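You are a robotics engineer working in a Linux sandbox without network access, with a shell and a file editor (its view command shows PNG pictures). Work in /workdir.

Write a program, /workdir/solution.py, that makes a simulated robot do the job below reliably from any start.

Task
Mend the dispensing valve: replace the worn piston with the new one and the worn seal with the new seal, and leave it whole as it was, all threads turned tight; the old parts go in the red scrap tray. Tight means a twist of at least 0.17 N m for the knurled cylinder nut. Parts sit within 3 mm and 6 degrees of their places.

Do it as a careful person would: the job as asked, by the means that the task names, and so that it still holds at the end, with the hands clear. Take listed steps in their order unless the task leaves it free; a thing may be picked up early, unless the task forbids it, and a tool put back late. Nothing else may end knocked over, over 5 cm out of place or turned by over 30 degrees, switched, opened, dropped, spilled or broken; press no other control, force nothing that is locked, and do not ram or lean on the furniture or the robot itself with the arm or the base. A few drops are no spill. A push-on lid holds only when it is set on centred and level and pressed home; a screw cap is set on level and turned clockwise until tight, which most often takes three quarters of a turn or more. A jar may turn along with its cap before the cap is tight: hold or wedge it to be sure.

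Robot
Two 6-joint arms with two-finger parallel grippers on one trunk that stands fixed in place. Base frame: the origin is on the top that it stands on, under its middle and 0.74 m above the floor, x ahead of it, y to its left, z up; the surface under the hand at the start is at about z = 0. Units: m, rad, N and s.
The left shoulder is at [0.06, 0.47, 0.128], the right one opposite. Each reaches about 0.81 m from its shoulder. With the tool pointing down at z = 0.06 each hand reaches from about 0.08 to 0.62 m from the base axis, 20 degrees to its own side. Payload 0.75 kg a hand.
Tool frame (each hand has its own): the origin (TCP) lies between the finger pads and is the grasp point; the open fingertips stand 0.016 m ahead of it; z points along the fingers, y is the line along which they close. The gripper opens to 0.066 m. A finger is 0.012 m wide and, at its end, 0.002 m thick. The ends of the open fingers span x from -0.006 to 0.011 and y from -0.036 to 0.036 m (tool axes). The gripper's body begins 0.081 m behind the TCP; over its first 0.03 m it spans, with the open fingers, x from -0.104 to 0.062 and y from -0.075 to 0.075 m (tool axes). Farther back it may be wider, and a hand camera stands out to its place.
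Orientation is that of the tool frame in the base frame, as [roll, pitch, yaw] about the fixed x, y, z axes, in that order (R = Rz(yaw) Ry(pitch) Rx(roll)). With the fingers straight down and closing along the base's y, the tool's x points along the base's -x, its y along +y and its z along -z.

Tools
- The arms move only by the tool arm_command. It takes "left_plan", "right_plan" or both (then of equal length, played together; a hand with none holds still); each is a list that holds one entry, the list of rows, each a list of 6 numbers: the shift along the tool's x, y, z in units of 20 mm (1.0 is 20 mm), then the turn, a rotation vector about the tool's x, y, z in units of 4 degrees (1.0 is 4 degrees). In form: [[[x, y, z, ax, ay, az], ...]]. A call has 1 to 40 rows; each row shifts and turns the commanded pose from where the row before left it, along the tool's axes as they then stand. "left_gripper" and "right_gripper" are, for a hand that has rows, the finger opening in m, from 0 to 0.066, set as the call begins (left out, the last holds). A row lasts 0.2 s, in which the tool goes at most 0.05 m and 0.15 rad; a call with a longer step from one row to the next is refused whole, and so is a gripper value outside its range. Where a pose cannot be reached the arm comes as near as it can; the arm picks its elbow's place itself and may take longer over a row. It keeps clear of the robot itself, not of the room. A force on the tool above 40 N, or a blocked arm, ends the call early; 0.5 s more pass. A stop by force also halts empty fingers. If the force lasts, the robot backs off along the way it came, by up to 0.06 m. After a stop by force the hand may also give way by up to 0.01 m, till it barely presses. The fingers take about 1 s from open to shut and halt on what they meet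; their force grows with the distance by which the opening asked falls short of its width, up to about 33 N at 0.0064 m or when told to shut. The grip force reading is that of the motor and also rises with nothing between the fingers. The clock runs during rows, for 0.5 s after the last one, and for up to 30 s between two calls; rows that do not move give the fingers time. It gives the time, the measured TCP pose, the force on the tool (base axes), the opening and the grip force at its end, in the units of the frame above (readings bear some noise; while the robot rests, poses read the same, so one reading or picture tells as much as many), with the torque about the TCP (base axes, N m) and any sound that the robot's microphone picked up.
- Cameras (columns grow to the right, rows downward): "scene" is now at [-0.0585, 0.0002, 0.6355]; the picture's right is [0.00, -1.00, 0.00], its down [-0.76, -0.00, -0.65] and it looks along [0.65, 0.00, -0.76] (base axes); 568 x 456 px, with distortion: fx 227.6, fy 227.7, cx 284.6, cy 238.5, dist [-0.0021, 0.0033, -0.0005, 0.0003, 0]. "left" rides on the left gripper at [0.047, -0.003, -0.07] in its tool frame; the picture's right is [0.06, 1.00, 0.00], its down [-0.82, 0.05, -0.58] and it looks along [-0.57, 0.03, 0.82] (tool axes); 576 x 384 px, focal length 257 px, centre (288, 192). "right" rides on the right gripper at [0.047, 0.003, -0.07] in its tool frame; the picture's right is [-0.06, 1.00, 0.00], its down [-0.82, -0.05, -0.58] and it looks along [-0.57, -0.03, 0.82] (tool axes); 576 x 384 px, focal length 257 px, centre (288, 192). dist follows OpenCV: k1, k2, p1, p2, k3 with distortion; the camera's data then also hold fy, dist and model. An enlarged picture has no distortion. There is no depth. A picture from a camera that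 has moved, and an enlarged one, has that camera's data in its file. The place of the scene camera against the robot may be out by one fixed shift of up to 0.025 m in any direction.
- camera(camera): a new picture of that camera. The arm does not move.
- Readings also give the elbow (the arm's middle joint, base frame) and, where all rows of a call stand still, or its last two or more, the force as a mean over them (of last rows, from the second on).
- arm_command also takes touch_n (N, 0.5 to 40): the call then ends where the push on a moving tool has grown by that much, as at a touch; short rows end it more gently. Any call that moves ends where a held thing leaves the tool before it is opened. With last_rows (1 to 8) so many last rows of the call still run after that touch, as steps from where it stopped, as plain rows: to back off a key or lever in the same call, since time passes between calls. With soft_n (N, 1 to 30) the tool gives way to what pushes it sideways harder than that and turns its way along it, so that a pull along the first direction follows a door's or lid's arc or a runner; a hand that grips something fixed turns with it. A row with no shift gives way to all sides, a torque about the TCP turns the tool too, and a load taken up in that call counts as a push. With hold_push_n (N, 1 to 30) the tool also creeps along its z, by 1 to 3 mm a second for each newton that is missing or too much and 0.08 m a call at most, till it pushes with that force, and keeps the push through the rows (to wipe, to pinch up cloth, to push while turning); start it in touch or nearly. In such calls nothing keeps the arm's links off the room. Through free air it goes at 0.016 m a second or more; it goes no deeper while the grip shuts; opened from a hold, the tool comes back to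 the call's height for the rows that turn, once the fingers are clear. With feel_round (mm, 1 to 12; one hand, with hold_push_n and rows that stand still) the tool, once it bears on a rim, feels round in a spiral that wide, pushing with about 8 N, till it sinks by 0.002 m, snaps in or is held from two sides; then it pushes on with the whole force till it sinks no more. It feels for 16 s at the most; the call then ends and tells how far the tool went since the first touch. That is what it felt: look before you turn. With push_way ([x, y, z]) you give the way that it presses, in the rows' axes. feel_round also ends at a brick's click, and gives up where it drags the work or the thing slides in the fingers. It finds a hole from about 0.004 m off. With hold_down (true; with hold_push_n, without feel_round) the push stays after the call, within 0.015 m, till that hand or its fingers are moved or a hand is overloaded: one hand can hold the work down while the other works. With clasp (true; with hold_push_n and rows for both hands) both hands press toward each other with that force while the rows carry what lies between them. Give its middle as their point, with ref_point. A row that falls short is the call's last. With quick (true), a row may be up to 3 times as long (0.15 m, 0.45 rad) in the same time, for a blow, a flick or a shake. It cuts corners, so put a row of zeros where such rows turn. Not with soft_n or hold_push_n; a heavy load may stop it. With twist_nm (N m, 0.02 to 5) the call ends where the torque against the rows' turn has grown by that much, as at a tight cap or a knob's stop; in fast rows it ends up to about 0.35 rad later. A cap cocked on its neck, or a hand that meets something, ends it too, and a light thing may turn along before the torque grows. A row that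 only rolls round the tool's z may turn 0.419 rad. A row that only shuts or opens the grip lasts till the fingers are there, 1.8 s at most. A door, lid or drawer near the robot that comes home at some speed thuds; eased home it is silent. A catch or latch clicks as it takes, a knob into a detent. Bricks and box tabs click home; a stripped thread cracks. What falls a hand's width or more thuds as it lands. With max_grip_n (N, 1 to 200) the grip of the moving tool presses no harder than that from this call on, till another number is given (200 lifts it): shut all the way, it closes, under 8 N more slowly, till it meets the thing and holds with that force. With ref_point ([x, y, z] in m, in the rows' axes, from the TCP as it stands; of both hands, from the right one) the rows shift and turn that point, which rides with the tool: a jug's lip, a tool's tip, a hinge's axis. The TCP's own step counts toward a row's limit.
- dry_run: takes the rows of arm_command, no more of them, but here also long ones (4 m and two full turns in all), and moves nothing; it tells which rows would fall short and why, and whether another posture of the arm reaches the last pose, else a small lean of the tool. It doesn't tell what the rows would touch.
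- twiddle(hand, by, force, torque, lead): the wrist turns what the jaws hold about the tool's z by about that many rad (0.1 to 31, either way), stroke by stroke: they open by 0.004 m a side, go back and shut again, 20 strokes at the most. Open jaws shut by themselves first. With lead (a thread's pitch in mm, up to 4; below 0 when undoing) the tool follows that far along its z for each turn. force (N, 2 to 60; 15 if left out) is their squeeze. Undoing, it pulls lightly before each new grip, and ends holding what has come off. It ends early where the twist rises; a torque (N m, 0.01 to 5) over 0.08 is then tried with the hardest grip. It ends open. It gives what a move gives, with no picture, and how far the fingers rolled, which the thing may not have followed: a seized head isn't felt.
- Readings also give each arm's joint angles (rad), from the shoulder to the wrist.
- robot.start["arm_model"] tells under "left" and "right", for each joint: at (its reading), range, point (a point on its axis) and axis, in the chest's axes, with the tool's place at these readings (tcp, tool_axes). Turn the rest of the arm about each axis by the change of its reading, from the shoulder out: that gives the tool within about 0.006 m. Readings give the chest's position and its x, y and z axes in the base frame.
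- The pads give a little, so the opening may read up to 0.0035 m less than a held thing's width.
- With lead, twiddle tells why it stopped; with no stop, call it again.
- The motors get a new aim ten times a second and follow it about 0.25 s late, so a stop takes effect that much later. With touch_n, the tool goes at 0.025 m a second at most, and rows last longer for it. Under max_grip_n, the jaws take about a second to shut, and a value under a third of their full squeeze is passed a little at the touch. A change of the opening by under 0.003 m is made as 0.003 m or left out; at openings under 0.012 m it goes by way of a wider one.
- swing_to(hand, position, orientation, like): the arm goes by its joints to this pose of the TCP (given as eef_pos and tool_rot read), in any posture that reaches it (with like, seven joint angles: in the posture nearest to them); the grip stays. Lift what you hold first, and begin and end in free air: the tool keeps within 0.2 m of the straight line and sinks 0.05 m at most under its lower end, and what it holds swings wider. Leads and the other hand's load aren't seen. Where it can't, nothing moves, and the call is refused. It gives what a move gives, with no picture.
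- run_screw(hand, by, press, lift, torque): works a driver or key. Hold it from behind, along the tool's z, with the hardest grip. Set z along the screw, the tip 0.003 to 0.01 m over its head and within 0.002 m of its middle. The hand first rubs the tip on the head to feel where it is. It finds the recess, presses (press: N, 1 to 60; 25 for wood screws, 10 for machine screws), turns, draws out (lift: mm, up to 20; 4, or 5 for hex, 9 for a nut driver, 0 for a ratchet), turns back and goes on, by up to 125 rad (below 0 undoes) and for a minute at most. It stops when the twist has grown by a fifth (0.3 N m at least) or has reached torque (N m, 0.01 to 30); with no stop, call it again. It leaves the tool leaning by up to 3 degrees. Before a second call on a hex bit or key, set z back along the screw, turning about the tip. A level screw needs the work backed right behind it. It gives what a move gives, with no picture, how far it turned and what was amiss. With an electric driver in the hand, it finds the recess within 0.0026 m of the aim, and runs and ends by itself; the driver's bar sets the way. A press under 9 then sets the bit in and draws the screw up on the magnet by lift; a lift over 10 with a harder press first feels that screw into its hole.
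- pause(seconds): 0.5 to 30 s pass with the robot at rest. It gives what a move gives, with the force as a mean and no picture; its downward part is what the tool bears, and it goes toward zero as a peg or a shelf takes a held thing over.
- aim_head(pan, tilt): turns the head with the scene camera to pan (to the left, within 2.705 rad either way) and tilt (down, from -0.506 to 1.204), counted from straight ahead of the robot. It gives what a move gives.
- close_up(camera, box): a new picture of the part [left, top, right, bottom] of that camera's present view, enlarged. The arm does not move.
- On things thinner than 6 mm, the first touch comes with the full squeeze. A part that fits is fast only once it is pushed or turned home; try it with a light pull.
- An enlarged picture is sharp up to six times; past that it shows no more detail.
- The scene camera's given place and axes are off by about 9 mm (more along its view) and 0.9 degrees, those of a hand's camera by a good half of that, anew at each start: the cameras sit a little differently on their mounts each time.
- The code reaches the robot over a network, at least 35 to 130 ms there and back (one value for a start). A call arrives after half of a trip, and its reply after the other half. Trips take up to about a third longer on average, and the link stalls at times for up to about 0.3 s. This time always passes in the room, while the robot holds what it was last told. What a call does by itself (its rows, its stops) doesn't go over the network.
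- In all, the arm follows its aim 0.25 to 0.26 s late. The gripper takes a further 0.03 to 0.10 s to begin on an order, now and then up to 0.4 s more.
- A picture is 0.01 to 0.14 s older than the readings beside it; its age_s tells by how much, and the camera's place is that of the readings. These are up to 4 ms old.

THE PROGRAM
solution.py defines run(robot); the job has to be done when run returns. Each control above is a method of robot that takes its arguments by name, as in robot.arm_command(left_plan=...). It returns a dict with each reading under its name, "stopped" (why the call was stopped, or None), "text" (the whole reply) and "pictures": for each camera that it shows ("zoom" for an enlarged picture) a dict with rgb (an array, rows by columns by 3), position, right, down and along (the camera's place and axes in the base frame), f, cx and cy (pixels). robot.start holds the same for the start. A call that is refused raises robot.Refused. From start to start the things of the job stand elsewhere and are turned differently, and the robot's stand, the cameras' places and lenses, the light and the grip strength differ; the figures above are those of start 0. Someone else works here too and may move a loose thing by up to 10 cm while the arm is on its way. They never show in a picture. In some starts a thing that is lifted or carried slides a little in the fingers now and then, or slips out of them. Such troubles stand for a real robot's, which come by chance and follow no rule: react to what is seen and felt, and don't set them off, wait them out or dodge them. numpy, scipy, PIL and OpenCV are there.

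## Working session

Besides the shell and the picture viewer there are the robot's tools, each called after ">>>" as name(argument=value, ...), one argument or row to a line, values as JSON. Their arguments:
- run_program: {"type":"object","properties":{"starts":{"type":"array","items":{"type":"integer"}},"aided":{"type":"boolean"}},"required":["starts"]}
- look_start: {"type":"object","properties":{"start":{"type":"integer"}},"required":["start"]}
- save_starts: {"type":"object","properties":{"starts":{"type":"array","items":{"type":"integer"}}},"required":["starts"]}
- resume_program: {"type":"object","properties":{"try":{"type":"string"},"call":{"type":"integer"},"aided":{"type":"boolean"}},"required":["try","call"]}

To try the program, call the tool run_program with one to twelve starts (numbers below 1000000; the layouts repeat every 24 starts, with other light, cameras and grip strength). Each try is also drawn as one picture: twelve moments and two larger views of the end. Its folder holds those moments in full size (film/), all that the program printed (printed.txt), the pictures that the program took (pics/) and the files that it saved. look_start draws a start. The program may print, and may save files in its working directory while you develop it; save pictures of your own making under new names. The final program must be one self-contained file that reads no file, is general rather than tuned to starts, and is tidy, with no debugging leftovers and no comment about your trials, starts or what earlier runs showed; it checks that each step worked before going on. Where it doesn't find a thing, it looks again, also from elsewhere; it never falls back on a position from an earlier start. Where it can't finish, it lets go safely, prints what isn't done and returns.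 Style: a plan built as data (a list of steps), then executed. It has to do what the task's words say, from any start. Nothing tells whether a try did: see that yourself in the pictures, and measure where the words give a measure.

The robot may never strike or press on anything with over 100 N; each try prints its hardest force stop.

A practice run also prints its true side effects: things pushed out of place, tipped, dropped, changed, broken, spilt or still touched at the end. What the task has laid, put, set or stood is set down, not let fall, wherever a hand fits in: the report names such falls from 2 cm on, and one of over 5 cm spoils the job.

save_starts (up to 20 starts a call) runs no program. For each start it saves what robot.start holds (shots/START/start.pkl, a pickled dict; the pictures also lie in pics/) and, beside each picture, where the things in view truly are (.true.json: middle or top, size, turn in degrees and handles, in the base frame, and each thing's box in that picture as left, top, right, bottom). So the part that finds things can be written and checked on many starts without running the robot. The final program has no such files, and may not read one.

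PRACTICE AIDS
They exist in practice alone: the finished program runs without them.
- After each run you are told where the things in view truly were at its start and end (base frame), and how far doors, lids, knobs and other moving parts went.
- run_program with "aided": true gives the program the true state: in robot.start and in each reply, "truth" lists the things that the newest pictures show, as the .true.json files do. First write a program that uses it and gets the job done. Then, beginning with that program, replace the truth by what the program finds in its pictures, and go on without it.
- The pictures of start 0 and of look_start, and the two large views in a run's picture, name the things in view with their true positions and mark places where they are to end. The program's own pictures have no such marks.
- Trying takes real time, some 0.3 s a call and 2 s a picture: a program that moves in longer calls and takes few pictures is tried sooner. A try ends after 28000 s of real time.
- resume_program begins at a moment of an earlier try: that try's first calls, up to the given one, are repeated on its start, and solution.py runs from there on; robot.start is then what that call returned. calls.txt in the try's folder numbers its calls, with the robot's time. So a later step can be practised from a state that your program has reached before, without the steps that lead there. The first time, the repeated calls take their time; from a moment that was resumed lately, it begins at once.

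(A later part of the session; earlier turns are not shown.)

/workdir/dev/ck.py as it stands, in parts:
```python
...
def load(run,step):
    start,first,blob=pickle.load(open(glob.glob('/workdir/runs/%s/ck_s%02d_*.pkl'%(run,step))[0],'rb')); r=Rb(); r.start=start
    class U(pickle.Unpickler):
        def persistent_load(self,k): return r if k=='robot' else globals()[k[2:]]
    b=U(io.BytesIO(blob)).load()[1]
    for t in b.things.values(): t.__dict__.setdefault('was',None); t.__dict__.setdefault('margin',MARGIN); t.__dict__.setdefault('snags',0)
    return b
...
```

```bash
cd /workdir; cat dev/job.py
```

```text
from plan import *
# ---------------------------------------------------------------- moving and looking

ROUND = np.array([[0.1, 0, 0], [0.05, -0.15, 0], [0.05, 0.2, 0], [-0.15, 0.1, 0], [-0.15, -0.15, 0]])


def go(bench, arm, q):
    """Takes an arm to joint angles by a free way."""
    for _ in range(3):
        arm.follow(route(bench, arm, q))
        if arm.in_step and np.abs(arm.q - q).max() < 0.06:
            return
    raise Trouble("the %s arm did not get there" % arm.side)


def withdraw(bench, *arms):
    for arm in arms:
        if np.abs(arm.q - HOME).max() > 0.07:
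            go(bench, arm, HOME)


def travel(bench, arm, tool):
    """Takes a hand to a pose, with the other arm out of its way."""
    withdraw(bench, bench.right if arm is bench.left else bench.left)
    q = arm.angles(tool)
    if q is None:
        raise Trouble("the %s arm cannot reach there" % arm.side)
    go(bench, arm, q)
    log("   travel t %.0f miss" % arm.last["clock"], gap(tool, arm.tool) * 1000, "q", q)  #dev


def calibrate(bench, arm):
    """Finds out where the arm's camera and hand truly are, from its fingers and from several views of the valve."""
    side, sights = (1 if arm is bench.left else -1), 0
    mounted = arm.find_mount()
    for yaw, slant in ((-1.0, -0.5), (-0.1, -0.3), (-1.8, -0.3), (-1.2, -0.1), (-0.6, -0.7), (-1.5, -0.7)):
        tool = viewpoint(bench, arm, EZ * 0.07, side * yaw, slant, [0.015, 0, 0.16 if arm.calibrated else 0.19])
        if tool is not None:
            travel(bench, arm, tool)
            mounted = mounted or arm.find_mount()
            if mounted and bench.look(arm):
                arm.calibrated, sights = True, sights + 1
            if sights == 3:
                return


def scout(bench, thing, place):
    """Searches round a place for a loose thing with the camera of a hand."""
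    for arm in sorted(bench.arms, key=lambda arm: (arm is bench.right) != (apply(inv(arm.base), place)[1] < -0.12)):
        way = place - apply(arm.base, arm.chain.points[1])
        tool = viewpoint(bench, arm, place, np.arctan2(way[1], way[0]), -0.5, [-0.025, 0, 0.24])
        if arm.calibrated and tool is not None:
            arm.grip(0.066)
            travel(bench, arm, tool)
            return bench.search(arm, arm.picture(), thing, place)
    return False


def locate(bench, thing):
    """Makes sure where a thing is: by the head, then with the arms out of its sight, then by the hands' cameras."""
    bench.glance()
    if thing.T is None:
        withdraw(bench, *bench.arms)
        bench.glance()
        bench.chart()
    places = [thing.last_seen, bench.things["tray"].last_seen, *ROUND]
    if thing.T is None and not any(scout(bench, thing, place) for place in places if place is not None):
        raise Trouble("the %s is nowhere to be seen" % thing.name)


def measure(bench, arm, thing, T, tilt=0.02, rises=(0,)):
    """Fits a thing, expected at T or some mm higher, in a close picture from a hand's camera; None if it is not there."""
    kind, best = thing.kind, (0.45, None)
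    view, screens = arm.picture(apply(T, kind.anchor), 1.4 * kind.radius + 0.012), bench.screens(arm, thing)
    shifts = [EZ * rise * MM for rise in rises] + [view.T[:3, k] * way * MM for way in (2, -2, 4.5, -4.5) for k in (1, 0)]
    for shift in shifts:
        found, match = refine(view, kind, moved(T, shift), screens, [0.003, 0.003, kind.leeway(T)] + [tilt] * 3)
        if match.count > 12:
            best = max(best, (match.share, found), key=first)
        if best[0] > 0.8:
            break
    log("   measure", thing.name, "share %.2f n %d" % (best[0], match.count), gap(T @ pose(kind.anchor), best[1] @ pose(kind.anchor)) * 1000 if best[1] is not None else "NONE %.2f" % match.share); keep("measure", view, [(kind.shape, found if best[1] is None else best[1])], screens)  #dev
    return best[1]


def sight(bench, arm, thing):
    """Takes a close look at a thing near the hand, and tells whether it is about where it was expected."""
    kind, before = thing.kind, thing.T
    if thing.seated:
        bench.look(arm)
        rises = [rise for rise in range(-30, 31, 3) if -0.002 < thing.height + rise * MM < thing.entry]
        T = measure(bench, arm, thing, thing.T, rises=sorted({0, *rises}, key=abs))
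        thing.seated = T is not None and np.linalg.norm((T - thing.seat)[:2, 3]) < 0.003
        if thing.seated:
            thing.T = moved(before, (T - before)[:3, 3] * [0, 0, 1])
            return True
    else:
        view, known = arm.picture(thing.middle, 2 * kind.radius + 0.02), bench.screens(arm, thing)
        sure, T = identify(view, kind, known, thing.middle, bench.floor_under(thing), 0.003, before)
        log("   sight", thing.name, "sure %.2f" % sure, gap(thing.T, T)[:3] * 1000 if sure else ""); keep("sight", view, [(thing.kind.shape, T)] if sure else [], known)  #dev
        if sure > 0.5:
            bench.note(thing, T)
            change = gap(before @ pose(kind.anchor), thing.T @ pose(kind.anchor))
            return np.linalg.norm(change[:3]) < 0.015 and np.linalg.norm(change[3:]) < 0.3
    bench.search(arm, arm.picture(), thing, thing.last_seen)
    return False


# ---------------------------------------------------------------- taking and putting

def gripped(arm, thing, grasp):
    return -0.004 < arm.width - thing.kind.span(grasp) < 0.003


def close_on(arm, thing):
    arm.grip(0)
    if not gripped(arm, thing, inv(thing.T) @ arm.tool):
        raise Trouble("the fingers have missed the %s" % thing.name)


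def check_hold(bench, arm, thing):
    """Makes sure that the thing is in the fingers, and measures how it sits there."""
    T = measure(bench, arm, thing, thing.pose, 0.08) if gripped(arm, thing, thing.grasp) else None
    if T is None:
        raise Trouble("the %s is not held as it should be" % thing.name)
    thing.grasp = inv(T) @ arm.tool


def seated_grasp(bench, thing):
    grasp = direct(bench, thing, [thing.seat], True)
    if grasp is None:
        raise Trouble("the %s cannot be got at" % thing.name)
    return grasp


def reach_for(bench, arm, thing, grasp):
    """Brings the open fingers round a thing."""
    arm.grip(clear_of(thing.kind.span(grasp)))
    travel(bench, arm, backed(thing.T @ grasp))
    if not sight(bench, arm, thing):
        raise Trouble("the %s is not where it was" % thing.name)
    arm.move(thing.T @ grasp)
    if thing.seated:
        bench.look(arm)
    else:
        T = measure(bench, arm, thing, thing.T)
        if T is None:
            raise Trouble("the %s is not between the fingers" % thing.name)
        thing.T = T
    arm.settle(thing.T @ grasp, 0.0012)


def take(bench, arm, thing, grasp):
    """Grips a thing and lifts it clear."""
    reach_for(bench, arm, thing, grasp)
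    close_on(arm, thing)
    if thing.seated and thing.kind is NUT:
        unscrew(bench, arm, thing)
    thing.arm, thing.grasp, thing.planned, thing.seated = arm, grasp, grasp, False
    lift(arm, thing)
    thing.margin, thing.snags = MARGIN, 0
    check_hold(bench, arm, thing)


def lift(arm, thing):
    start, by = arm.tool, rise(thing.pose)
    arm.move(moved(start, EZ * by), pace=0.006, free=False)
    if arm.tool[2, 3] - start[2, 3] < by / 3:
        raise Trouble("the %s does not come away" % thing.name)


def release(arm, thing, T):
    """Opens the fingers and draws them off a thing that is then at T."""
    thing.arm, thing.T = None, T
    arm.grip(clear_of(thing.kind.span(inv(T) @ arm.tool)))
    arm.move(backed(arm.tool), pace=0.008)


def hover(bench, arm, thing, places):
    """Carries the held thing to over the handiest of some places, and gives that place."""
    slid = np.any(np.abs(gap(thing.planned, thing.grasp)) > np.repeat([0.003, 0.08], 3))
    for grasp in [thing.grasp] * int(slid) + [thing.planned]:
        _, place = stance(arm, thing, places, grasp, bench.cloud(thing))
        if place is not None:
            travel(bench, arm, moved(place @ thing.grasp, EZ * rise(place)))
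            return place
    raise Trouble("there is no room to put the %s" % thing.name)


def set_down(bench, arm, thing, places, tray=None, blind=False):
    """Sets the held thing down on the mat, or in the tray."""
    place = hover(bench, arm, thing, places)
    if tray and not bench.stays(arm, arm.picture(), tray):
        raise Trouble("the tray is not where it was")
    if not blind:
        check_hold(bench, arm, thing)
    arm.move(moved(place @ thing.grasp, -0.002 * EZ), pace=0.005, free=False)
    release(arm, thing, moved(thing.kind.settled(place), (thing.middle - apply(place, thing.kind.anchor)) * [1, 1, 0]))
    sight(bench, arm, thing)


def fetch(bench, thing, places):
    """Takes a thing into the left hand, held so that it can be put at one of its places; by way of the mat if need be."""
    for _ in range(5):
        locate(bench, thing)
        way = direct(bench, thing, places(bench, thing), thing.seated or places is seat_places)
        if way is not None:
            return take(bench, bench.left, thing, way)
        way = None if thing.seated else relay(bench, thing) or relay(bench, thing, anyhow=True)
        if way is None:
            if not thing.seated:
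                scout(bench, thing, thing.middle)
            thing.margin /= 3
            break
        arm, grasp, rest = way
        take(bench, arm, thing, grasp)
        set_down(bench, arm, thing, rest)
    raise Trouble("the %s cannot be got at" % thing.name)


def dislodge(bench, thing):
    """Pushes a loose thing that the fingers cannot take, or that shows only faintly where it lies, into the open."""
    thing.snags = 0
    withdraw(bench, *bench.arms)
    seen = thing.T is not None or bench.search(bench.head, bench.head.picture(thing.last_seen, 0.25), thing, least=0.3)
    way = shove(bench, thing) if seen else None
    log("   dislodge", thing.name, seen and thing.middle * 1000, way and (way[0].side, way[2] * 1000, way[1][:3, 2]))  #dev
    if way is not None:
        arm, tool, shift = way
        arm.grip(0.006)
        travel(bench, arm, backed(tool))
        bench.look(arm)
        arm.settle(tool, 0.0015)
        thing.T = moved(thing.T, shift)
        thing.lost()
        for goal in [moved(tool, shift * leg / 6) for leg in range(1, 7)]:
            arm.move(goal, pace=0.004, free=False)
            if np.linalg.norm(gap(goal, arm.tool)[:3]) > 0.006:
                break
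        arm.move(backed(arm.tool), free=False)
        withdraw(bench, arm)


def empty_hands(bench):
    """After a mishap, leaves what is still held at a safe place and draws the hands back."""
    for arm in bench.arms:
        thing = bench.held_by(arm)
        if thing and not gripped(arm, thing, thing.grasp):
            if thing.over_seat(0.015):
                thing.arm, thing.T, thing.seated = None, thing.seat, True
            else:
                thing.lost()
        elif thing and thing.over_seat(0.004) and thing.height < 0.012:
            thing.seated = True
            return release(arm, thing, moved(thing.seat, EZ * thing.height))
        elif thing:
            if thing.over_seat(0.02):
                arm.move(moved(arm.tool, EZ * rise(thing.pose)), pace=0.006, free=False)
            T = measure(bench, arm, thing, thing.pose, 0.3, (0, -6, -12, -18))
            thing.grasp = thing.grasp if T is None else inv(T) @ arm.tool
            return set_down(bench, arm, thing, parking_places(bench, thing, any_way=True), blind=True)
        hemmed_in = room(arm.tool, arm.width, bench.cloud()) < 0.015
        if hemmed_in or arm.width < 0.03:
            arm.grip(np.clip(arm.width + 0.01, 0.034, 0.066))
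        if hemmed_in:
            arm.move(backed(arm.tool))


# ---------------------------------------------------------------- fitting

def insert(bench, arm, thing):
    """Lowers the held thing into the mouth of its seat and gives that seat as found.

    Where it seems caught, it is set on the rim on purpose to learn the rim's height, and then tried round the middle.
    """
    seat, rim = hover(bench, arm, thing, seat_places(bench, thing)), thing.entry
    for attempt, (x, y) in enumerate([(0, 0), (0, 0), (4.5, 0), (0, 0), (1.5, 0), (-1.5, 0), (0, 1.5), (0, -1.5)]):
        mouth = seat @ pose([x * MM, y * MM, thing.entry])
        arm.move(moved(mouth @ thing.grasp, EZ * 0.006))
        if attempt < 2:
            bench.look(arm)
            check_hold(bench, arm, thing)
        arm.settle(moved(mouth @ thing.grasp, EZ * 0.005), 0.002)
        foot = inv(thing.grasp)[:3, 3]
        arm.trim(foot, mouth[:3, 3])
        arm.sink(foot, thing.height - thing.entry + 0.006)
        log("   sunk to", (thing.pose[:3, 3] - seat[:3, 3]) * 1000, "rim %.1f" % (rim * 1000), "tilt", thing.pose[:2, 2] * 1000)  #dev
        if x > 3:
            rim = max(rim, thing.height)
        elif thing.height < rim - 0.0015:
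            return moved(seat, (thing.pose - seat)[:3, 3] * [0.5, 0.5, 0])
    raise Trouble("the %s does not go in" % thing.name)


def push(arm, home, stride, most):
    """Lowers the tool to a pose in short moves, pushing harder, up to the most, whenever it makes little headway."""
    force, left = 0, gap(home, arm.tool)
    while left[2] > 0.002 and force <= most and np.linalg.norm(left[:2]) < 0.007:
        before, step = left[2], min(0.004 if force else stride, left[2] + 0.001)
        arm.move(moved(home, EZ * (before - step)), pace=0.003, force=-force * EZ)
        left = gap(home, arm.tool)
        log("   pushed with", force, left[:3] * 1000)  #dev
        force += 7 * (before - left[2] < step / 2)


def put_in(bench, arm, thing):
    """Brings the held thing as far into its seat as the grip will push it, and lets go of it."""
    seat = insert(bench, arm, thing)
    push(arm, seat @ thing.grasp, max(thing.entry / 6, 0.005), 21)
    if thing.height > (0.85 * thing.entry if thing.over_seat(0.007) else 0.002):
        raise Trouble("the %s is stuck above its seat" % thing.name)
    thing.seated = True
    release(arm, thing, moved(thing.seat, EZ * max(thing.height, 0)))


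def press(bench, arm, thing):
    """Presses a thing that stands in its seat home, with the fingertips on its top; a stop by force is no harm here."""
    tips = pose(EZ * thing.kind.height, down(-np.pi / 2)) @ pose(-TIPS)
    _, T = stance(arm, thing, thing.kind.alike(thing.T), tips, bench.cloud(thing))
    if T is None:
        raise Trouble("there is no room to press the %s home" % thing.name)
    home = moved(T @ tips, -EZ * thing.height)
    travel(bench, arm, backed(T @ tips))
    arm.grip(0.012 if thing.kind is SEAL else 0.004)
    arm.move(moved(T @ tips, EZ * 0.006))
    bench.look(arm)
    arm.settle(moved(T @ tips, EZ * 0.004), 0.0015)
    with suppress(Trouble):
        if thing.height > 0.002:
            push(arm, home, 0.006, 28)
        arm.move(home, pace=0.003, force=-21 * EZ)
    thing.T = thing.seat
    log("   pressed to", (arm.tool - home)[:3, 3] * 1000)  #dev
    arm.move(backed(T @ tips), pace=0.008, free=False)
    arm.grip(clear_of(thing.kind.width))


# ---------------------------------------------------------------- the nuts

PITCH = 0.001
STROKE = 2.85
SNUG = 0.15
TIGHT = 0.19


def astray(arm, nut):
    """Whether the fingers are working their way off a nut on its stud."""
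    return np.linalg.norm((arm.tool - nut.seat)[:2, 3]) > 0.004 or arm.width < nut.kind.width - 0.0012


def regrip(bench, arm, nut, to):
    """Lets go of a nut on its stud, turns the wrist back and centres the open fingers on the nut again."""
    arm.grip(nut.kind.width + 0.018)
    if astray(arm, nut):
        arm.move(moved(arm.tool, (nut.seat - arm.tool)[:3, 3] * [1, 1, 0]), pace=0.003)
    arm.roll(to)
    T = measure(bench, arm, nut, nut.T, 0.01)
    if T is None or np.linalg.norm((T - nut.seat)[:2, 3]) > 0.004:
        raise Trouble("the %s is not on its stud" % nut.name)
    nut.T = moved(nut.T, (T - nut.T)[:3, 3] * [0, 0, 0.5])
    level = pose(apply(nut.T, nut.kind.grasp(0)[:3, 3]), swing(arm.tool[:3, 2], -EZ) @ arm.tool[:3, :3])
    arm.settle(level, 0.0012)


def turn(arm, nut, to, sink=0.0):
    start = arm.q[5]
    arm.roll(to, sink=sink)
    nut.T = moved(nut.T, EZ * max(PITCH * (arm.q[5] - start) / (2 * np.pi), -nut.height))


def unscrew(bench, arm, nut):
    """Undoes the gripped nut stroke by stroke, in steps while it may be tight, until a light pull lifts it."""
    for stroke in range(18):
        while arm.aim[5] < STROKE - 0.1 and not astray(arm, nut):
            turn(arm, nut, min(arm.aim[5] + 0.8, STROKE) if nut.height < 0.0007 else STROKE)
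        if nut.height > 0.0066 or stroke > 11:
            before = arm.tool
            arm.move(moved(before, EZ * 0.009), pace=0.003, free=False)
            log("   stroke: height %.1f pulled %.1f" % (nut.height * 1000, (arm.tool - before)[2, 3] * 1000))  #dev
            if arm.tool[2, 3] - before[2, 3] > 0.0056:
                return
        regrip(bench, arm, nut, -STROKE)
        close_on(arm, nut)
    raise Trouble("the %s does not come off" % nut.name)


def run_down(bench, arm, nut):
    """Turns the gripped nut, which has just been set on its stud, in quick strokes to well short of its seat."""
    for _ in range(int((nut.height - 0.0012) / (PITCH * STROKE / np.pi))):
        turn(arm, nut, -STROKE, 0.003)
        log("   run down: height %.1f twist %.3f" % (nut.height * 1000, arm.twist))  #dev
        regrip(bench, arm, nut, STROKE)
        close_on(arm, nut)


def wind(arm, nut):
    """Turns the gripped nut on in steps, short ones where it resists; gives the twist that it has borne in one stroke."""
    twists = np.zeros(8)
    while np.sum(twists[-8:] > 0.16) < 5 and twists[-2:].min() < 0.3:
        stiff = twists[-3:].max() > 0.09
        if astray(arm, nut) or arm.aim[5] < (-3.0 if stiff else -2.5):
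            break
        turn(arm, nut, arm.aim[5] - (0.04 if stiff else 0.2))
        twists = np.r_[twists, arm.twist]
    log("   wound to q6 %.2f h %.1f w %.4f g %.0f off %.1f" % (arm.q[5], nut.height * 1000, arm.width, arm.last[arm.side + "_gripper_force"], np.linalg.norm((arm.tool - nut.seat)[:2, 3]) * 1000), len(twists) - 8, twists[-12:], "max %.2f" % twists.max())  #dev
    return np.sort(twists)[-3:].mean()


def nip(arm, nut):
    """Turns the gripped nut on its seat in short steps, past the spot where the knurl bites best; gives the twist borne."""
    twists = np.zeros(3)
    while len(twists) < 16 and twists[-2:].min() < 0.3 and not astray(arm, nut):
        turn(arm, nut, arm.aim[5] - 0.045)
        twists = np.r_[twists, arm.twist]
    log("   nipped h %.1f off %.1f" % (nut.height * 1000, np.linalg.norm((arm.tool - nut.seat)[:2, 3]) * 1000), twists[3:])  #dev
    return np.sort(twists)[-3:].mean()


def tighten(bench, arm, nut):
    """Winds the gripped nut down and nips it up with three fresh grips; tells whether it has become tight on its seat."""
    twists = [0, 0, 0, wind(arm, nut)]
    for stroke in range(14):
        regrip(bench, arm, nut, STROKE - 0.175 * (stroke % 3))
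        close_on(arm, nut)
        twists.append(nip(arm, nut) if twists[-1] > SNUG else wind(arm, nut))
        if min(twists[-4:]) > SNUG and max(twists[-3:]) > TIGHT:
            print("The %s bears a twist of %.2f N m." % (nut.name, max(twists[-3:])))
            return nut.height < 0.0035
    return False


# ---------------------------------------------------------------- the steps; each tells whether its aim is reached

def survey(bench, _):
    for arm in bench.arms:
        withdraw(bench, arm)
    for pan, tilt in ((0.15, 1.05), (-0.1, 0.95), (0.4, 0.95)):
        bench.head.turn(pan, tilt)
        valve = bench.find_valve(bench.head, bench.head.picture(), np.array([0.3, 0.05, 0]), 0.3)
        if valve is not None:
            bench.head.fix = inv(valve)
            for arm in bench.arms:
                arm.valve = pose(valve[:3, 3] * [1, 1, 0], rot(EZ * rotvec(valve)[2]))
            bench.glance()
            bench.chart()
            return True
    raise Trouble("the valve is nowhere to be seen")


def get_ready(bench, _):
    for arm in (bench.right, bench.left):
        if not arm.calibrated:
            calibrate(bench, arm)
    return bench.left.calibrated


def find(bench, thing):
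    locate(bench, thing)
    return True


def take_off(bench, thing):
    if thing.on_valve:
        fetch(bench, thing, parking_places)
        set_down(bench, bench.left, thing, parking_places(bench, thing))
    locate(bench, thing)
    return not thing.on_valve


def scrap(bench, thing):
    locate(bench, bench.things["tray"])
    locate(bench, thing)
    if not bench.scrapped(thing):
        fetch(bench, thing, tray_places)
        set_down(bench, bench.left, thing, tray_places(bench, thing), bench.things["tray"])
    return bench.scrapped(thing)


def fit_on(bench, thing):
    arm = bench.left
    if thing.seated:
        travel(bench, arm, backed(thing.T @ seated_grasp(bench, thing)))
    else:
        fetch(bench, thing, seat_places)
        put_in(bench, arm, thing)
    if not sight(bench, arm, thing):
        return False
    if thing.kind is SEAL or (thing.height > 0.002 and thing.kind is not SPRING):
        press(bench, arm, thing)
        sight(bench, arm, thing)
    if thing.seated and np.all(np.abs(gap(thing.T, thing.seat)) < [0.002] * 3 + [0.1] * 3):
        return True
    take_off(bench, thing)
    return False


def fasten(bench, nut):
    arm = bench.left
    if nut.seated:
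        reach_for(bench, arm, nut, seated_grasp(bench, nut))
        close_on(arm, nut)
    else:
        fetch(bench, nut, seat_places)
        insert(bench, arm, nut)
        nut.T, nut.arm, nut.seated = moved(nut.seat, EZ * nut.height), None, True
        run_down(bench, arm, nut)
    tight = tighten(bench, arm, nut)
    release(arm, nut, nut.seat if tight else nut.T)
    if not tight:
        take_off(bench, nut)
    return tight and sight(bench, arm, nut) and abs(nut.height) < 0.002


def stand_back(bench, _):
    empty_hands(bench)
    withdraw(bench, *bench.arms)
    return True


PLAN = [
    ("look over the bench", survey, None),
    ("find out where the hands truly are", get_ready, None),
    ("find the new seal", find, "new seal"),
    ("find the new piston", find, "new piston"),
    ("take off the left nut", take_off, "left nut"),
    ("take off the right nut", take_off, "right nut"),
    ("take off the cylinder", take_off, "cylinder"),
    ("take off the spring", take_off, "spring"),
    ("put the worn piston in the tray", scrap, "worn piston"),
    ("put the worn seal in the tray", scrap, "worn seal"),
    ("fit the new seal", fit_on, "new seal"),
    ("fit the new piston", fit_on, "new piston"),
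    ("fit the spring", fit_on, "spring"),
    ("fit the cylinder", fit_on, "cylinder"),
    ("screw the right nut tight", fasten, "right nut"),
    ("screw the left nut tight", fasten, "left nut"),
    ("take the hands clear", stand_back, None),
]


def carry_out(bench, step, name):
    """Tries a step until its aim is reached, emptying the hands after each mishap; tells whether it was."""
    thing = bench.things.get(name)
    for attempt in range(12):
        try:
            if attempt:
                empty_hands(bench)
            if attempt and thing and thing.last_seen is not None and not thing.seated:
                thing.snags += 1
                if thing.snags == 3:
                    dislodge(bench, thing)
            if step(bench, thing):
                return True
        except (Trouble, bench.robot.Refused) as trouble:
            print("Trouble: %s." % trouble)
            log("  TROUBLE", trouble, "| call", bench.robot.number()); bench.robot.troubled()  #dev
    return False


def run(robot):
    bench = Bench(robot)
    for number, (words, step, name) in enumerate(PLAN):
        if not carry_out(bench, step, name):
            carry_out(bench, stand_back, None)
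            print("Not done: %s." % "; ".join(words for words, _, _ in PLAN[number:-1]))
            return
    print("The valve is mended.")
```

```bash
cd /workdir; ls runs | tail -30; cat dev/build.py dev/mkexp.py dev/lg.sh
```

```text
043_start140
043_start141
043_start142
044_start136
045_start143
045_start144
045_start145
045_start146
045_start147
045_start148
045_start149
045_start150
045_start151
045_start152
047_start144
048_start152
049_start145
050_start152
051_start152
052_start138
053_start153
053_start154
053_start155
053_start156
053_start157
053_start158
053_start159
053_start160
053_start161
053_start162
import sys,re,base64,zlib,pickle
args=sys.argv[1:]; state='None'
states={}
while '--state' in args:
    i=args.index('--state'); f=args[i+1]; start,first,blob=pickle.load(open(f,'rb')); del args[i:i+2]
    for p in start['pictures'].values(): p['rgb']=p['rgb']*0
    line=[l for l in open(f.rsplit('/',1)[0]+'/calls.txt') if l.split()[0]==str(first)][0]
    states[float(line.split()[1])]=base64.b64encode(zlib.compress(pickle.dumps((start,first,blob)))).decode()
    state=repr(states); print(f,line.strip())
files='geo.py see.py model.py find.py kin.py arm.py bench.py plan.py job.py'.split()+args
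out=[re.sub(r'(?m)^from (geo|vis|kin|rec|arm|model|see|find|job|bench|plan) import \*\n','',open('/workdir/dev/'+f).read()) for f in files]
if 'dbg.py' not in args: out=[re.sub(r'(?m)^.*#dev\n','',t) for t in out]
text='\n\n'.join(out)+('\nSTATE=%s\n'%state if 'dbg.py' in args else '')
text=re.sub(r'\n{4,}','\n\n\n',text)  # blank lines
compile(text,'solution.py','exec')
open('/workdir/solution.py','w').write(text)
import pickle,base64,zlib,sys,cv2,numpy as np
st=pickle.load(open('/workdir/shots/%s/start.pkl'%sys.argv[1],'rb'))
st={k:v for k,v in st.items() if k!='truth'}
st['pictures']={k:dict({a:p[a] for a in p.keys()},rgb=cv2.imencode('.jpg',np.asarray(p['rgb']))[1].tobytes()) for k,p in st['pictures'].items()}
open('exp.py','w').write('START=%r\n'%base64.b64encode(zlib.compress(pickle.dumps(st))).decode()+'''
def begin(robot):
    st=pickle.loads(zlib.decompress(base64.b64decode(START))); now=robot.start
    for p in st['pictures'].values(): p['rgb']=cv2.imdecode(np.frombuffer(p['rgb'],np.uint8),1)
    st={**st,**{k:v for k,v in now.items() if k not in ('pictures','arm_model')}}
    return Recorder(robot,st)
def true_yaw(bench,nut):
    t=bench.robot.camera(camera='left').get('truth'); t=t.get('things') if isinstance(t,dict) else t
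    p=apply(inv(bench.left.base),nut.seat[:3,3])
    c=[x for x in t or [] if x['name']=='knurled cylinder nut' and np.linalg.norm(np.array(x['centre'])[:2]-p[:2])<0.028]
    return c[0]['yaw'] if c else np.nan
'''+open(sys.argv[2]).read())
#!/bin/bash
# lg.sh run [from-step-regex] : condensed log
awk -v s="${2:-^==}" '$0~s{on=1} on' /workdir/runs/$1/log.txt | grep -v "guess tilt" | awk '/^      \[d/{printf " %s",$1;next}{printf "\n%s",$0}END{print ""}' | sed -e 's/  */ /g' -e "s/'left_//g" -e "s/, 'sound': None, 'stopped': None//" | cut -c1-${W:-190}
```

```bash
cd /workdir; ls shots/0 shots/0/* | head -20; python3 - <<'E'
import json,glob,numpy as np
for s in list(range(24)):
    things={}
    for f in glob.glob('shots/%d/**/*.true.json'%s,recursive=True):
        t=json.load(open(f))
        t=t.get('things') if isinstance(t,dict) else t
        for x in t: things.setdefault((x['name'],tuple(np.round(x['centre'],2))),x)
    if s==0: print([k[0] for k in things])
    v=[x for k,x in things.items() if 'cylinder' in k[0] and 'nut' not in k[0]][0]['centre']
    out=[]
    for k,x in things.items():
        d=np.array(x['centre'])-v
        if any(w in k[0] for w in ('nut','cylinder','leaflet','worn','spring','valve')): continue
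        out.append('%s(%d,%d)'%(k[0][:14],d[0]*1000,d[1]*1000))
    print(s,np.round(v[:2],2),' '.join(out))
E
```

```text
shots/0/start.pkl

shots/0:
pics
start.pkl

shots/0/pics:
000_left.json
000_left.png
000_left.true.json
000_right.json
000_right.png
000_right.true.json
000_scene.json
000_scene.png
000_scene.true.jsonTraceback (most recent call last):
  File "<stdin>", line 7, in <module>
KeyError: 'centre'
```

```bash
cd /workdir; ls runs/053_start158 runs/053_start158/pics | head -50; sed -n 1,60p runs/053_start158/calls.txt | cut -c1-170; cat runs/053_start158/printed.txt
```

```text
runs/053_start158:
calls.txt
film
film.png
pics
printed.txt
solution.py

runs/053_start158/pics:
000_left.json
000_left.png
000_right.json
000_right.png
000_scene.json
000_scene.png
007_scene.json
007_scene.png
008_scene.json
008_scene.png
009_zoom.json
009_zoom.png
010_zoom.json
010_zoom.png
011_zoom.json
011_zoom.png
012_zoom.json
012_zoom.png
013_zoom.json
013_zoom.png
014_zoom.json
014_zoom.png
015_zoom.json
015_zoom.png
016_zoom.json
016_zoom.png
018_zoom.json
018_zoom.png
019_zoom.json
019_zoom.png
020_scene.json
020_scene.png
022_zoom.json
022_zoom.png
024_zoom.json
024_zoom.png
027_right.json
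027_right.png
028_zoom.json
028_zoom.png
030_right.json
1 1.2 s swing_to
2 3.9 s arm_command
3 4.9 s swing_to
4 9.2 s arm_command
5 10.7 s aim_head
6 10.8 s camera
7 11.0 s camera
8 11.1 s close_up
9 11.7 s close_up
10 11.8 s close_up
11 12.8 s close_up
12 13.1 s close_up
13 14.7 s close_up
14 15.8 s close_up
15 16.8 s close_up
16 18.0 s close_up
17 19.0 s close_up
18 19.3 s camera
19 21.2 s arm_command
20 21.4 s close_up
21 22.8 s arm_command
22 23.0 s close_up
23 27.7 s arm_command
24 27.8 s camera
25 28.0 s close_up
26 32.0 s arm_command
27 32.1 s camera
28 37.6 s arm_command
29 37.9 s camera
30 40.8 s arm_command
31 40.9 s camera
32 42.9 s arm_command
33 43.0 s close_up
34 44.5 s arm_command
35 44.7 s close_up
36 49.5 s arm_command
37 53.4 s arm_command
38 53.5 s camera
39 53.6 s close_up
40 57.8 s arm_command
41 57.9 s camera
42 63.2 s arm_command
43 63.3 s camera
44 66.5 s arm_command
45 66.6 s camera
46 66.9 s close_up
47 67.1 s close_up
48 67.3 s close_up
49 69.6 s arm_command
50 71.8 s arm_command
51 72.0 s camera
52 72.2 s close_up
53 74.7 s arm_command
54 74.9 s camera
55 76.8 s arm_command
56 78.7 s arm_command
57 80.1 s arm_command
58 81.6 s arm_command
59 82.8 s arm_command
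60 84.3 s arm_command
Trouble: the new seal is not where it was.
Trouble: the fingers have missed the new seal.
Trouble: the fingers have missed the new seal.
Trouble: the right arm was stopped: stopped in row 6 (right hand): the force on the tool passed its limit at 41 N (the readings are from after the stop); the commanded pose is now the measured one.
Trouble: the fingers have missed the new seal.
Trouble: the new seal is not where it was.
The right nut bears a twist of 0.29 N m.
The left nut bears a twist of 0.28 N m.
The valve is mended.
```

```bash
cd /workdir; head -c 1500 shots/0/pics/000_scene.true.json; echo; cat dev/model.py | sed -n 1,200p
```

```text
{"time_s": 0.0, "things": [{"name": "new seal", "centre": [0.4, 0.055, 0.011], "size": [0.021, 0.021, 0.022], "yaw": -91.0, "tilt": 0, "foot_top_z": [0.0, 0.022]}, {"name": "new piston", "centre": [0.194, -0.207, 0.024], "size": [0.033, 0.033, 0.058], "yaw": -102.0, "tilt": 135, "foot_top_z": [-0.011, 0.06], "box": [349, 301, 363, 322]}, {"name": "blue air cylinder", "centre": [0.3, 0.05, 0.098], "size": [0.076, 0.048, 0.052], "yaw": -90.0, "tilt": 0, "foot_top_z": [0.072, 0.124], "box": [246, 250, 275, 275]}, {"name": "knurled cylinder nut", "centre": [0.3, 0.079, 0.131], "size": [0.021, 0.021, 0.014], "yaw": -90.0, "tilt": 0, "foot_top_z": [0.124, 0.138], "box": [245, 251, 254, 260]}, {"name": "knurled cylinder nut", "centre": [0.3, 0.021, 0.131], "size": [0.021, 0.021, 0.014], "yaw": -90.0, "tilt": 0, "foot_top_z": [0.124, 0.138], "box": [267, 251, 275, 260]}, {"name": "scrap", "top": [0.3, 0.315, 0.004], "size": [0.104, 0.134], "yaw": -90.0}, {"name": "red scrap tray", "centre": [0.3, 0.315, 0.014], "size": [0.11, 0.14, 0.028], "yaw": -90.0, "tilt": 0, "foot_top_z": [0.0, 0.028], "box": [150, 257, 201, 301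]}, {"name": "black valve coil", "centre": [0.251, -0.385, 0.016], "size": [0.028, 0.055, 0.032], "yaw": -90.0, "tilt": 0, "foot_top_z": [0.0, 0.032], "box": [402, 282, 420, 305]}, {"name": "blue valve coil", "centre": [0.343, -0.385, 0.016], "size": [0.028, 0.055, 0.032], "yaw": -90.0, "tilt": 0, "foot_top_z": [0.0, 0.032], "box": [393, 257, 408, 277]}, {"name": "manifo
from see import *
# ---------------------------------------------------------------- the things (sizes in mm, origin under the middle)

STUD = 29


def stand_shape():
    """The bolted part of the valve: plate, legs, body and the two studs."""
    shape = Shape().box((-24, 24), (-38, 38), (40, 72)).box((-39.1, 39.1), (-65.1, 65.1), (0, 6.5), "xy", (1,))
    for side in (-1, 1):
        shape.box((-21, 21), (24 * side, 38 * side), (8, 40), "z")
        for bolt in ((-27, 54 * side), (27, 54 * side)):
            shape.drum(7, (6.5, 9), bolt, rings=(), wall=False).ring(6, 9, bolt)
        shape.drum(2.95, (72, 130.5), (0, side * STUD), rings=(0,)).ring(1.85, 133.1, (0, side * STUD))
    return shape.ring(12.25, 72)


def piston_shape():
    shape = Shape().drum(17.03, (35.9, 46.7)).ring(15.87, 48).ring(17.03, 39).ring(17.03, 42.5)
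    shape.drum(7.03, (48, 56.4)).ring(5.55, 58)
    return shape.drum(3, (5, 34.7), rings=()).drum(1.3, (0, 5), rings=(0,), wall=False)


def seal_shape():
    return Shape().drum(11.03, (1.3, 22)).drum(9.7, (0, 1.3), rings=(), wall=False).ring(11.03, 4.4).ring(11.03, 7.3)


def nut_shape():
    shape = Shape().drum(10.9, (3.8, 12.9)).ring(10.22, 14).ring(3.95, 14).ring(3.28, 13.5)
    return shape.ring(10.1, 2.7).drum(7.97, (0, 2.7)).ring(3.3, 0)


def tray_shape():
    shape = Shape().box((-66, 66), (-51, 51), (0, 4), "")
    for side in (-1, 1):
        shape.box((-69, 69), (50 * side, 54 * side), (0, 28), "").line((-58, 54 * side, 28), (58, 54 * side, 28))
        shape.box((65 * side, 69 * side), (-54, 54), (0, 28), "").line((69 * side, -43, 28), (69 * side, 43, 28))
    return shape


def finger_edges(width):
    shape = Shape()
    for side in (-1, 1):
        for a, b in (((7.7, -0.11, 16), (-1.78, -0.11, 16)), ((-1.78, -0.11, 16), (-14.57, 3.5, -20)),
                     ((8.52, 2.74, 14), (12.33, 11.16, -5))):
            shape.line(*[(x, side * (width / MM / 2 + y), z) for x, y, z in (a, b)])
    return shape


@lru_cache(maxsize=32)
def fingers_shape(width):
    shape = Shape()
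    for side in (-1, 1):
        sections = ((16, -1.8, 8.6, 1.8), (-20, -14.6, 15.3, 18), (-55, -27, 22, 36), (-81, -36, 24, 42))
        shape.solid([(x, side * (width / MM / 2 + y), z) for z, x0, x1, thick in sections
                     for x in (x0, x1) for y in (0, thick)], 0.6)
    return shape


HAND = (Shape().box((-104, 62), (-18, 18), (-111, -81)).box((-40, 35), (-75, 75), (-111, -81))
        .box((30, 64), (-22, 22), (-90, -58)).box((-50, 50), (-50, 50), (-240, -111)))
STAND = stand_shape()
MAST = Shape().drum(58, (0, 15)).solid([(r * np.cos(t) - z / 4, r * np.sin(t), z) for z, r in ((0, 45), (320, 38))
                                        for t in np.arange(12) * np.pi / 6])
LINK = Shape().box((-45, 45), (-45, 45), (-40, 340))


class Kind:
    """How a thing looks, how it comes to rest on the mat, and how it is held.

    Tint is against the mat's. Anchor and radius give the middle and the size of its bulk. Tilts are its ways of lying
    and laid the one in which it is set down (degrees). A round thing looks alike all round its own z. The fingers take
    it across its width at the height of its grip, its axis crossing the tool's x at pad. On the valve the hand may lean
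    by so many degrees against that axis. Alone is how much it counts, in a search, that the mat round it is bare.
    """

    def __init__(self, shape, tint, anchor, radius, tilts=(0,), laid=0, round=True, width=0, grip=0, lean=0, pad=2,
                 alone=1.0):
        self.shape, self.tint, self.round, self.alone = shape, np.array(tint), round, alone
        self.anchor, self.radius, self.width, self.grip = EZ * anchor * MM, radius * MM, width * MM, grip * MM
        self.tilts, self.laid, self.lean = np.radians(tilts), np.radians(laid), np.radians(lean)
        self.step = np.pi / 12 if round else np.pi
        self.pad, self.height = np.array([pad, 0, 10.5]) * MM, np.vstack(shape.corners)[:, 2].max()
        self.squat = self.height < 0.025

    def lying(self, at, tilt=0.0, heading=0.0):
        """Its pose at rest with the anchor over a point of the surface."""
        R = rot(EZ * heading) @ rot(EY * tilt)
        return pose(at - R @ self.anchor * [1, 1, 0] - EZ * self.shape.bottom(pose(R=R)), R)

    def headings(self, tilt, step):
        if abs(np.sin(tilt)) > 0.01:
            return np.arange(0, 2 * np.pi, step)
        return [0.0] if self.round else np.arange(-np.pi / 2, np.pi / 2, step)

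    def landings(self, tilt):
        """The tilts at which it may be let go to be no farther from upright than now, each with the one it settles at."""
        rests = [rest for rest in self.tilts if self.laid <= rest <= max(tilt + 0.1, self.laid)]
        overs = np.radians([0, 15, 30] if self.squat else [0])
        return [(rest + over, rest) for rest in rests for over in overs[:2 if rest else 3] if not over or rest + over < tilt]

    def settled(self, T):
        """The pose at which it comes to rest when it is let go at T, on a level floor."""
        tilt = angle(T[:3, 2], EZ)
        back = (tilt - self.tilts[self.tilts < tilt + 0.1].max()) * unit(np.cross(T[:3, 2], EZ))
        rest = nudged(T @ pose(self.anchor), np.r_[0, 0, 0, back]) @ pose(-self.anchor)
        return moved(rest, EZ * (self.shape.bottom(T) - self.shape.bottom(rest)))

    def leeway(self, T):
        """How far a picture may correct its height; a spring on its side shows too little of an outline for that."""
        return 0.0001 if isinstance(self.shape, Coil) and abs(T[2, 2]) < 0.5 else 0.003

    def alike(self, T):
        """The poses that cannot be told from T."""
        return [spun(T, turn) for turn in np.arange(0, 6.28, self.step)]

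    def grasp(self, lean):
        """The tool's pose in the thing's own frame; the fingers close along its x."""
        grip = self.grip if abs(lean) < 2.2 else min(self.grip, self.height - 0.009)
        return pose(EZ * grip, down(-np.pi / 2) @ rot(EY * lean)) @ pose(-self.pad)

    def grasps(self, most=np.pi):
        """The grasps across its width that lean by so much at the most."""
        return [self.grasp(lean) for lean in np.radians(np.arange(-165, 181, 15)) if abs(lean) < most + 0.01]

    def end_grasps(self):
        """The grasps by its two ends, if it is short enough."""
        turns = [rot(EZ * flip) for flip in (0, np.pi) if self.squat]
        return [pose(EZ * self.height / 2, rot(EX * np.pi / 2) @ R) @ pose(-self.pad) for R in turns]

    def span(self, grasp):
        return self.height if abs(grasp[2, 1]) > 0.7 else self.width


def clear_of(span):
    """The opening at which the fingers pass a thing."""
    return min(span + 0.014, 0.066)


GREY = (0.23, 0.08)
SQUAT = dict(tilts=(0, 90, 180))
TOPPLING = dict(tilts=(0, 66, 90, 136, 180), laid=66)
SEAL = Kind(seal_shape().ring(3.13, 21.3), GREY, 11, 12, width=21, grip=17.5, **SQUAT)
WORN_SEAL = Kind(seal_shape().ring(4.55, 22), (0.5, -0.28), 11, 12, width=21, grip=17.5, **SQUAT)
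PISTON = Kind(piston_shape(), (0.18, 0.05), 41, 16, width=33, grip=41, lean=45, **TOPPLING)
WORN_PISTON = Kind(piston_shape(), (0.3, -0.03), 41, 16, width=33, grip=41, lean=45, **TOPPLING)
SPRING = Kind(Coil(8.95, 1.17, 20), (0.38, -0.7), 10, 11, (0, 90), width=19.5, grip=11, lean=30)
NUT = Kind(nut_shape(), GREY, 8, 11, width=20.6, grip=8, pad=0, **SQUAT)
CYLINDER = Kind(Shape().box((-23.9, 23.9), (-38, 38), (0, 52)).ring(3.3, 52, (0, STUD)).ring(3.3, 52, (0, -STUD)),
                (-0.36, 0.58), 26, 34, round=False, width=47.8, grip=33, lean=15, alone=0.4)
HOLDER = Kind(Shape().box((-30, 30), (-30, 30), (0, 38), levels=(1,)).ring(3.4, 38), GREY, 19, 36, round=False)
TRAY = Kind(tray_shape(), (1.2, -0.09), 14, 62, round=False)
```

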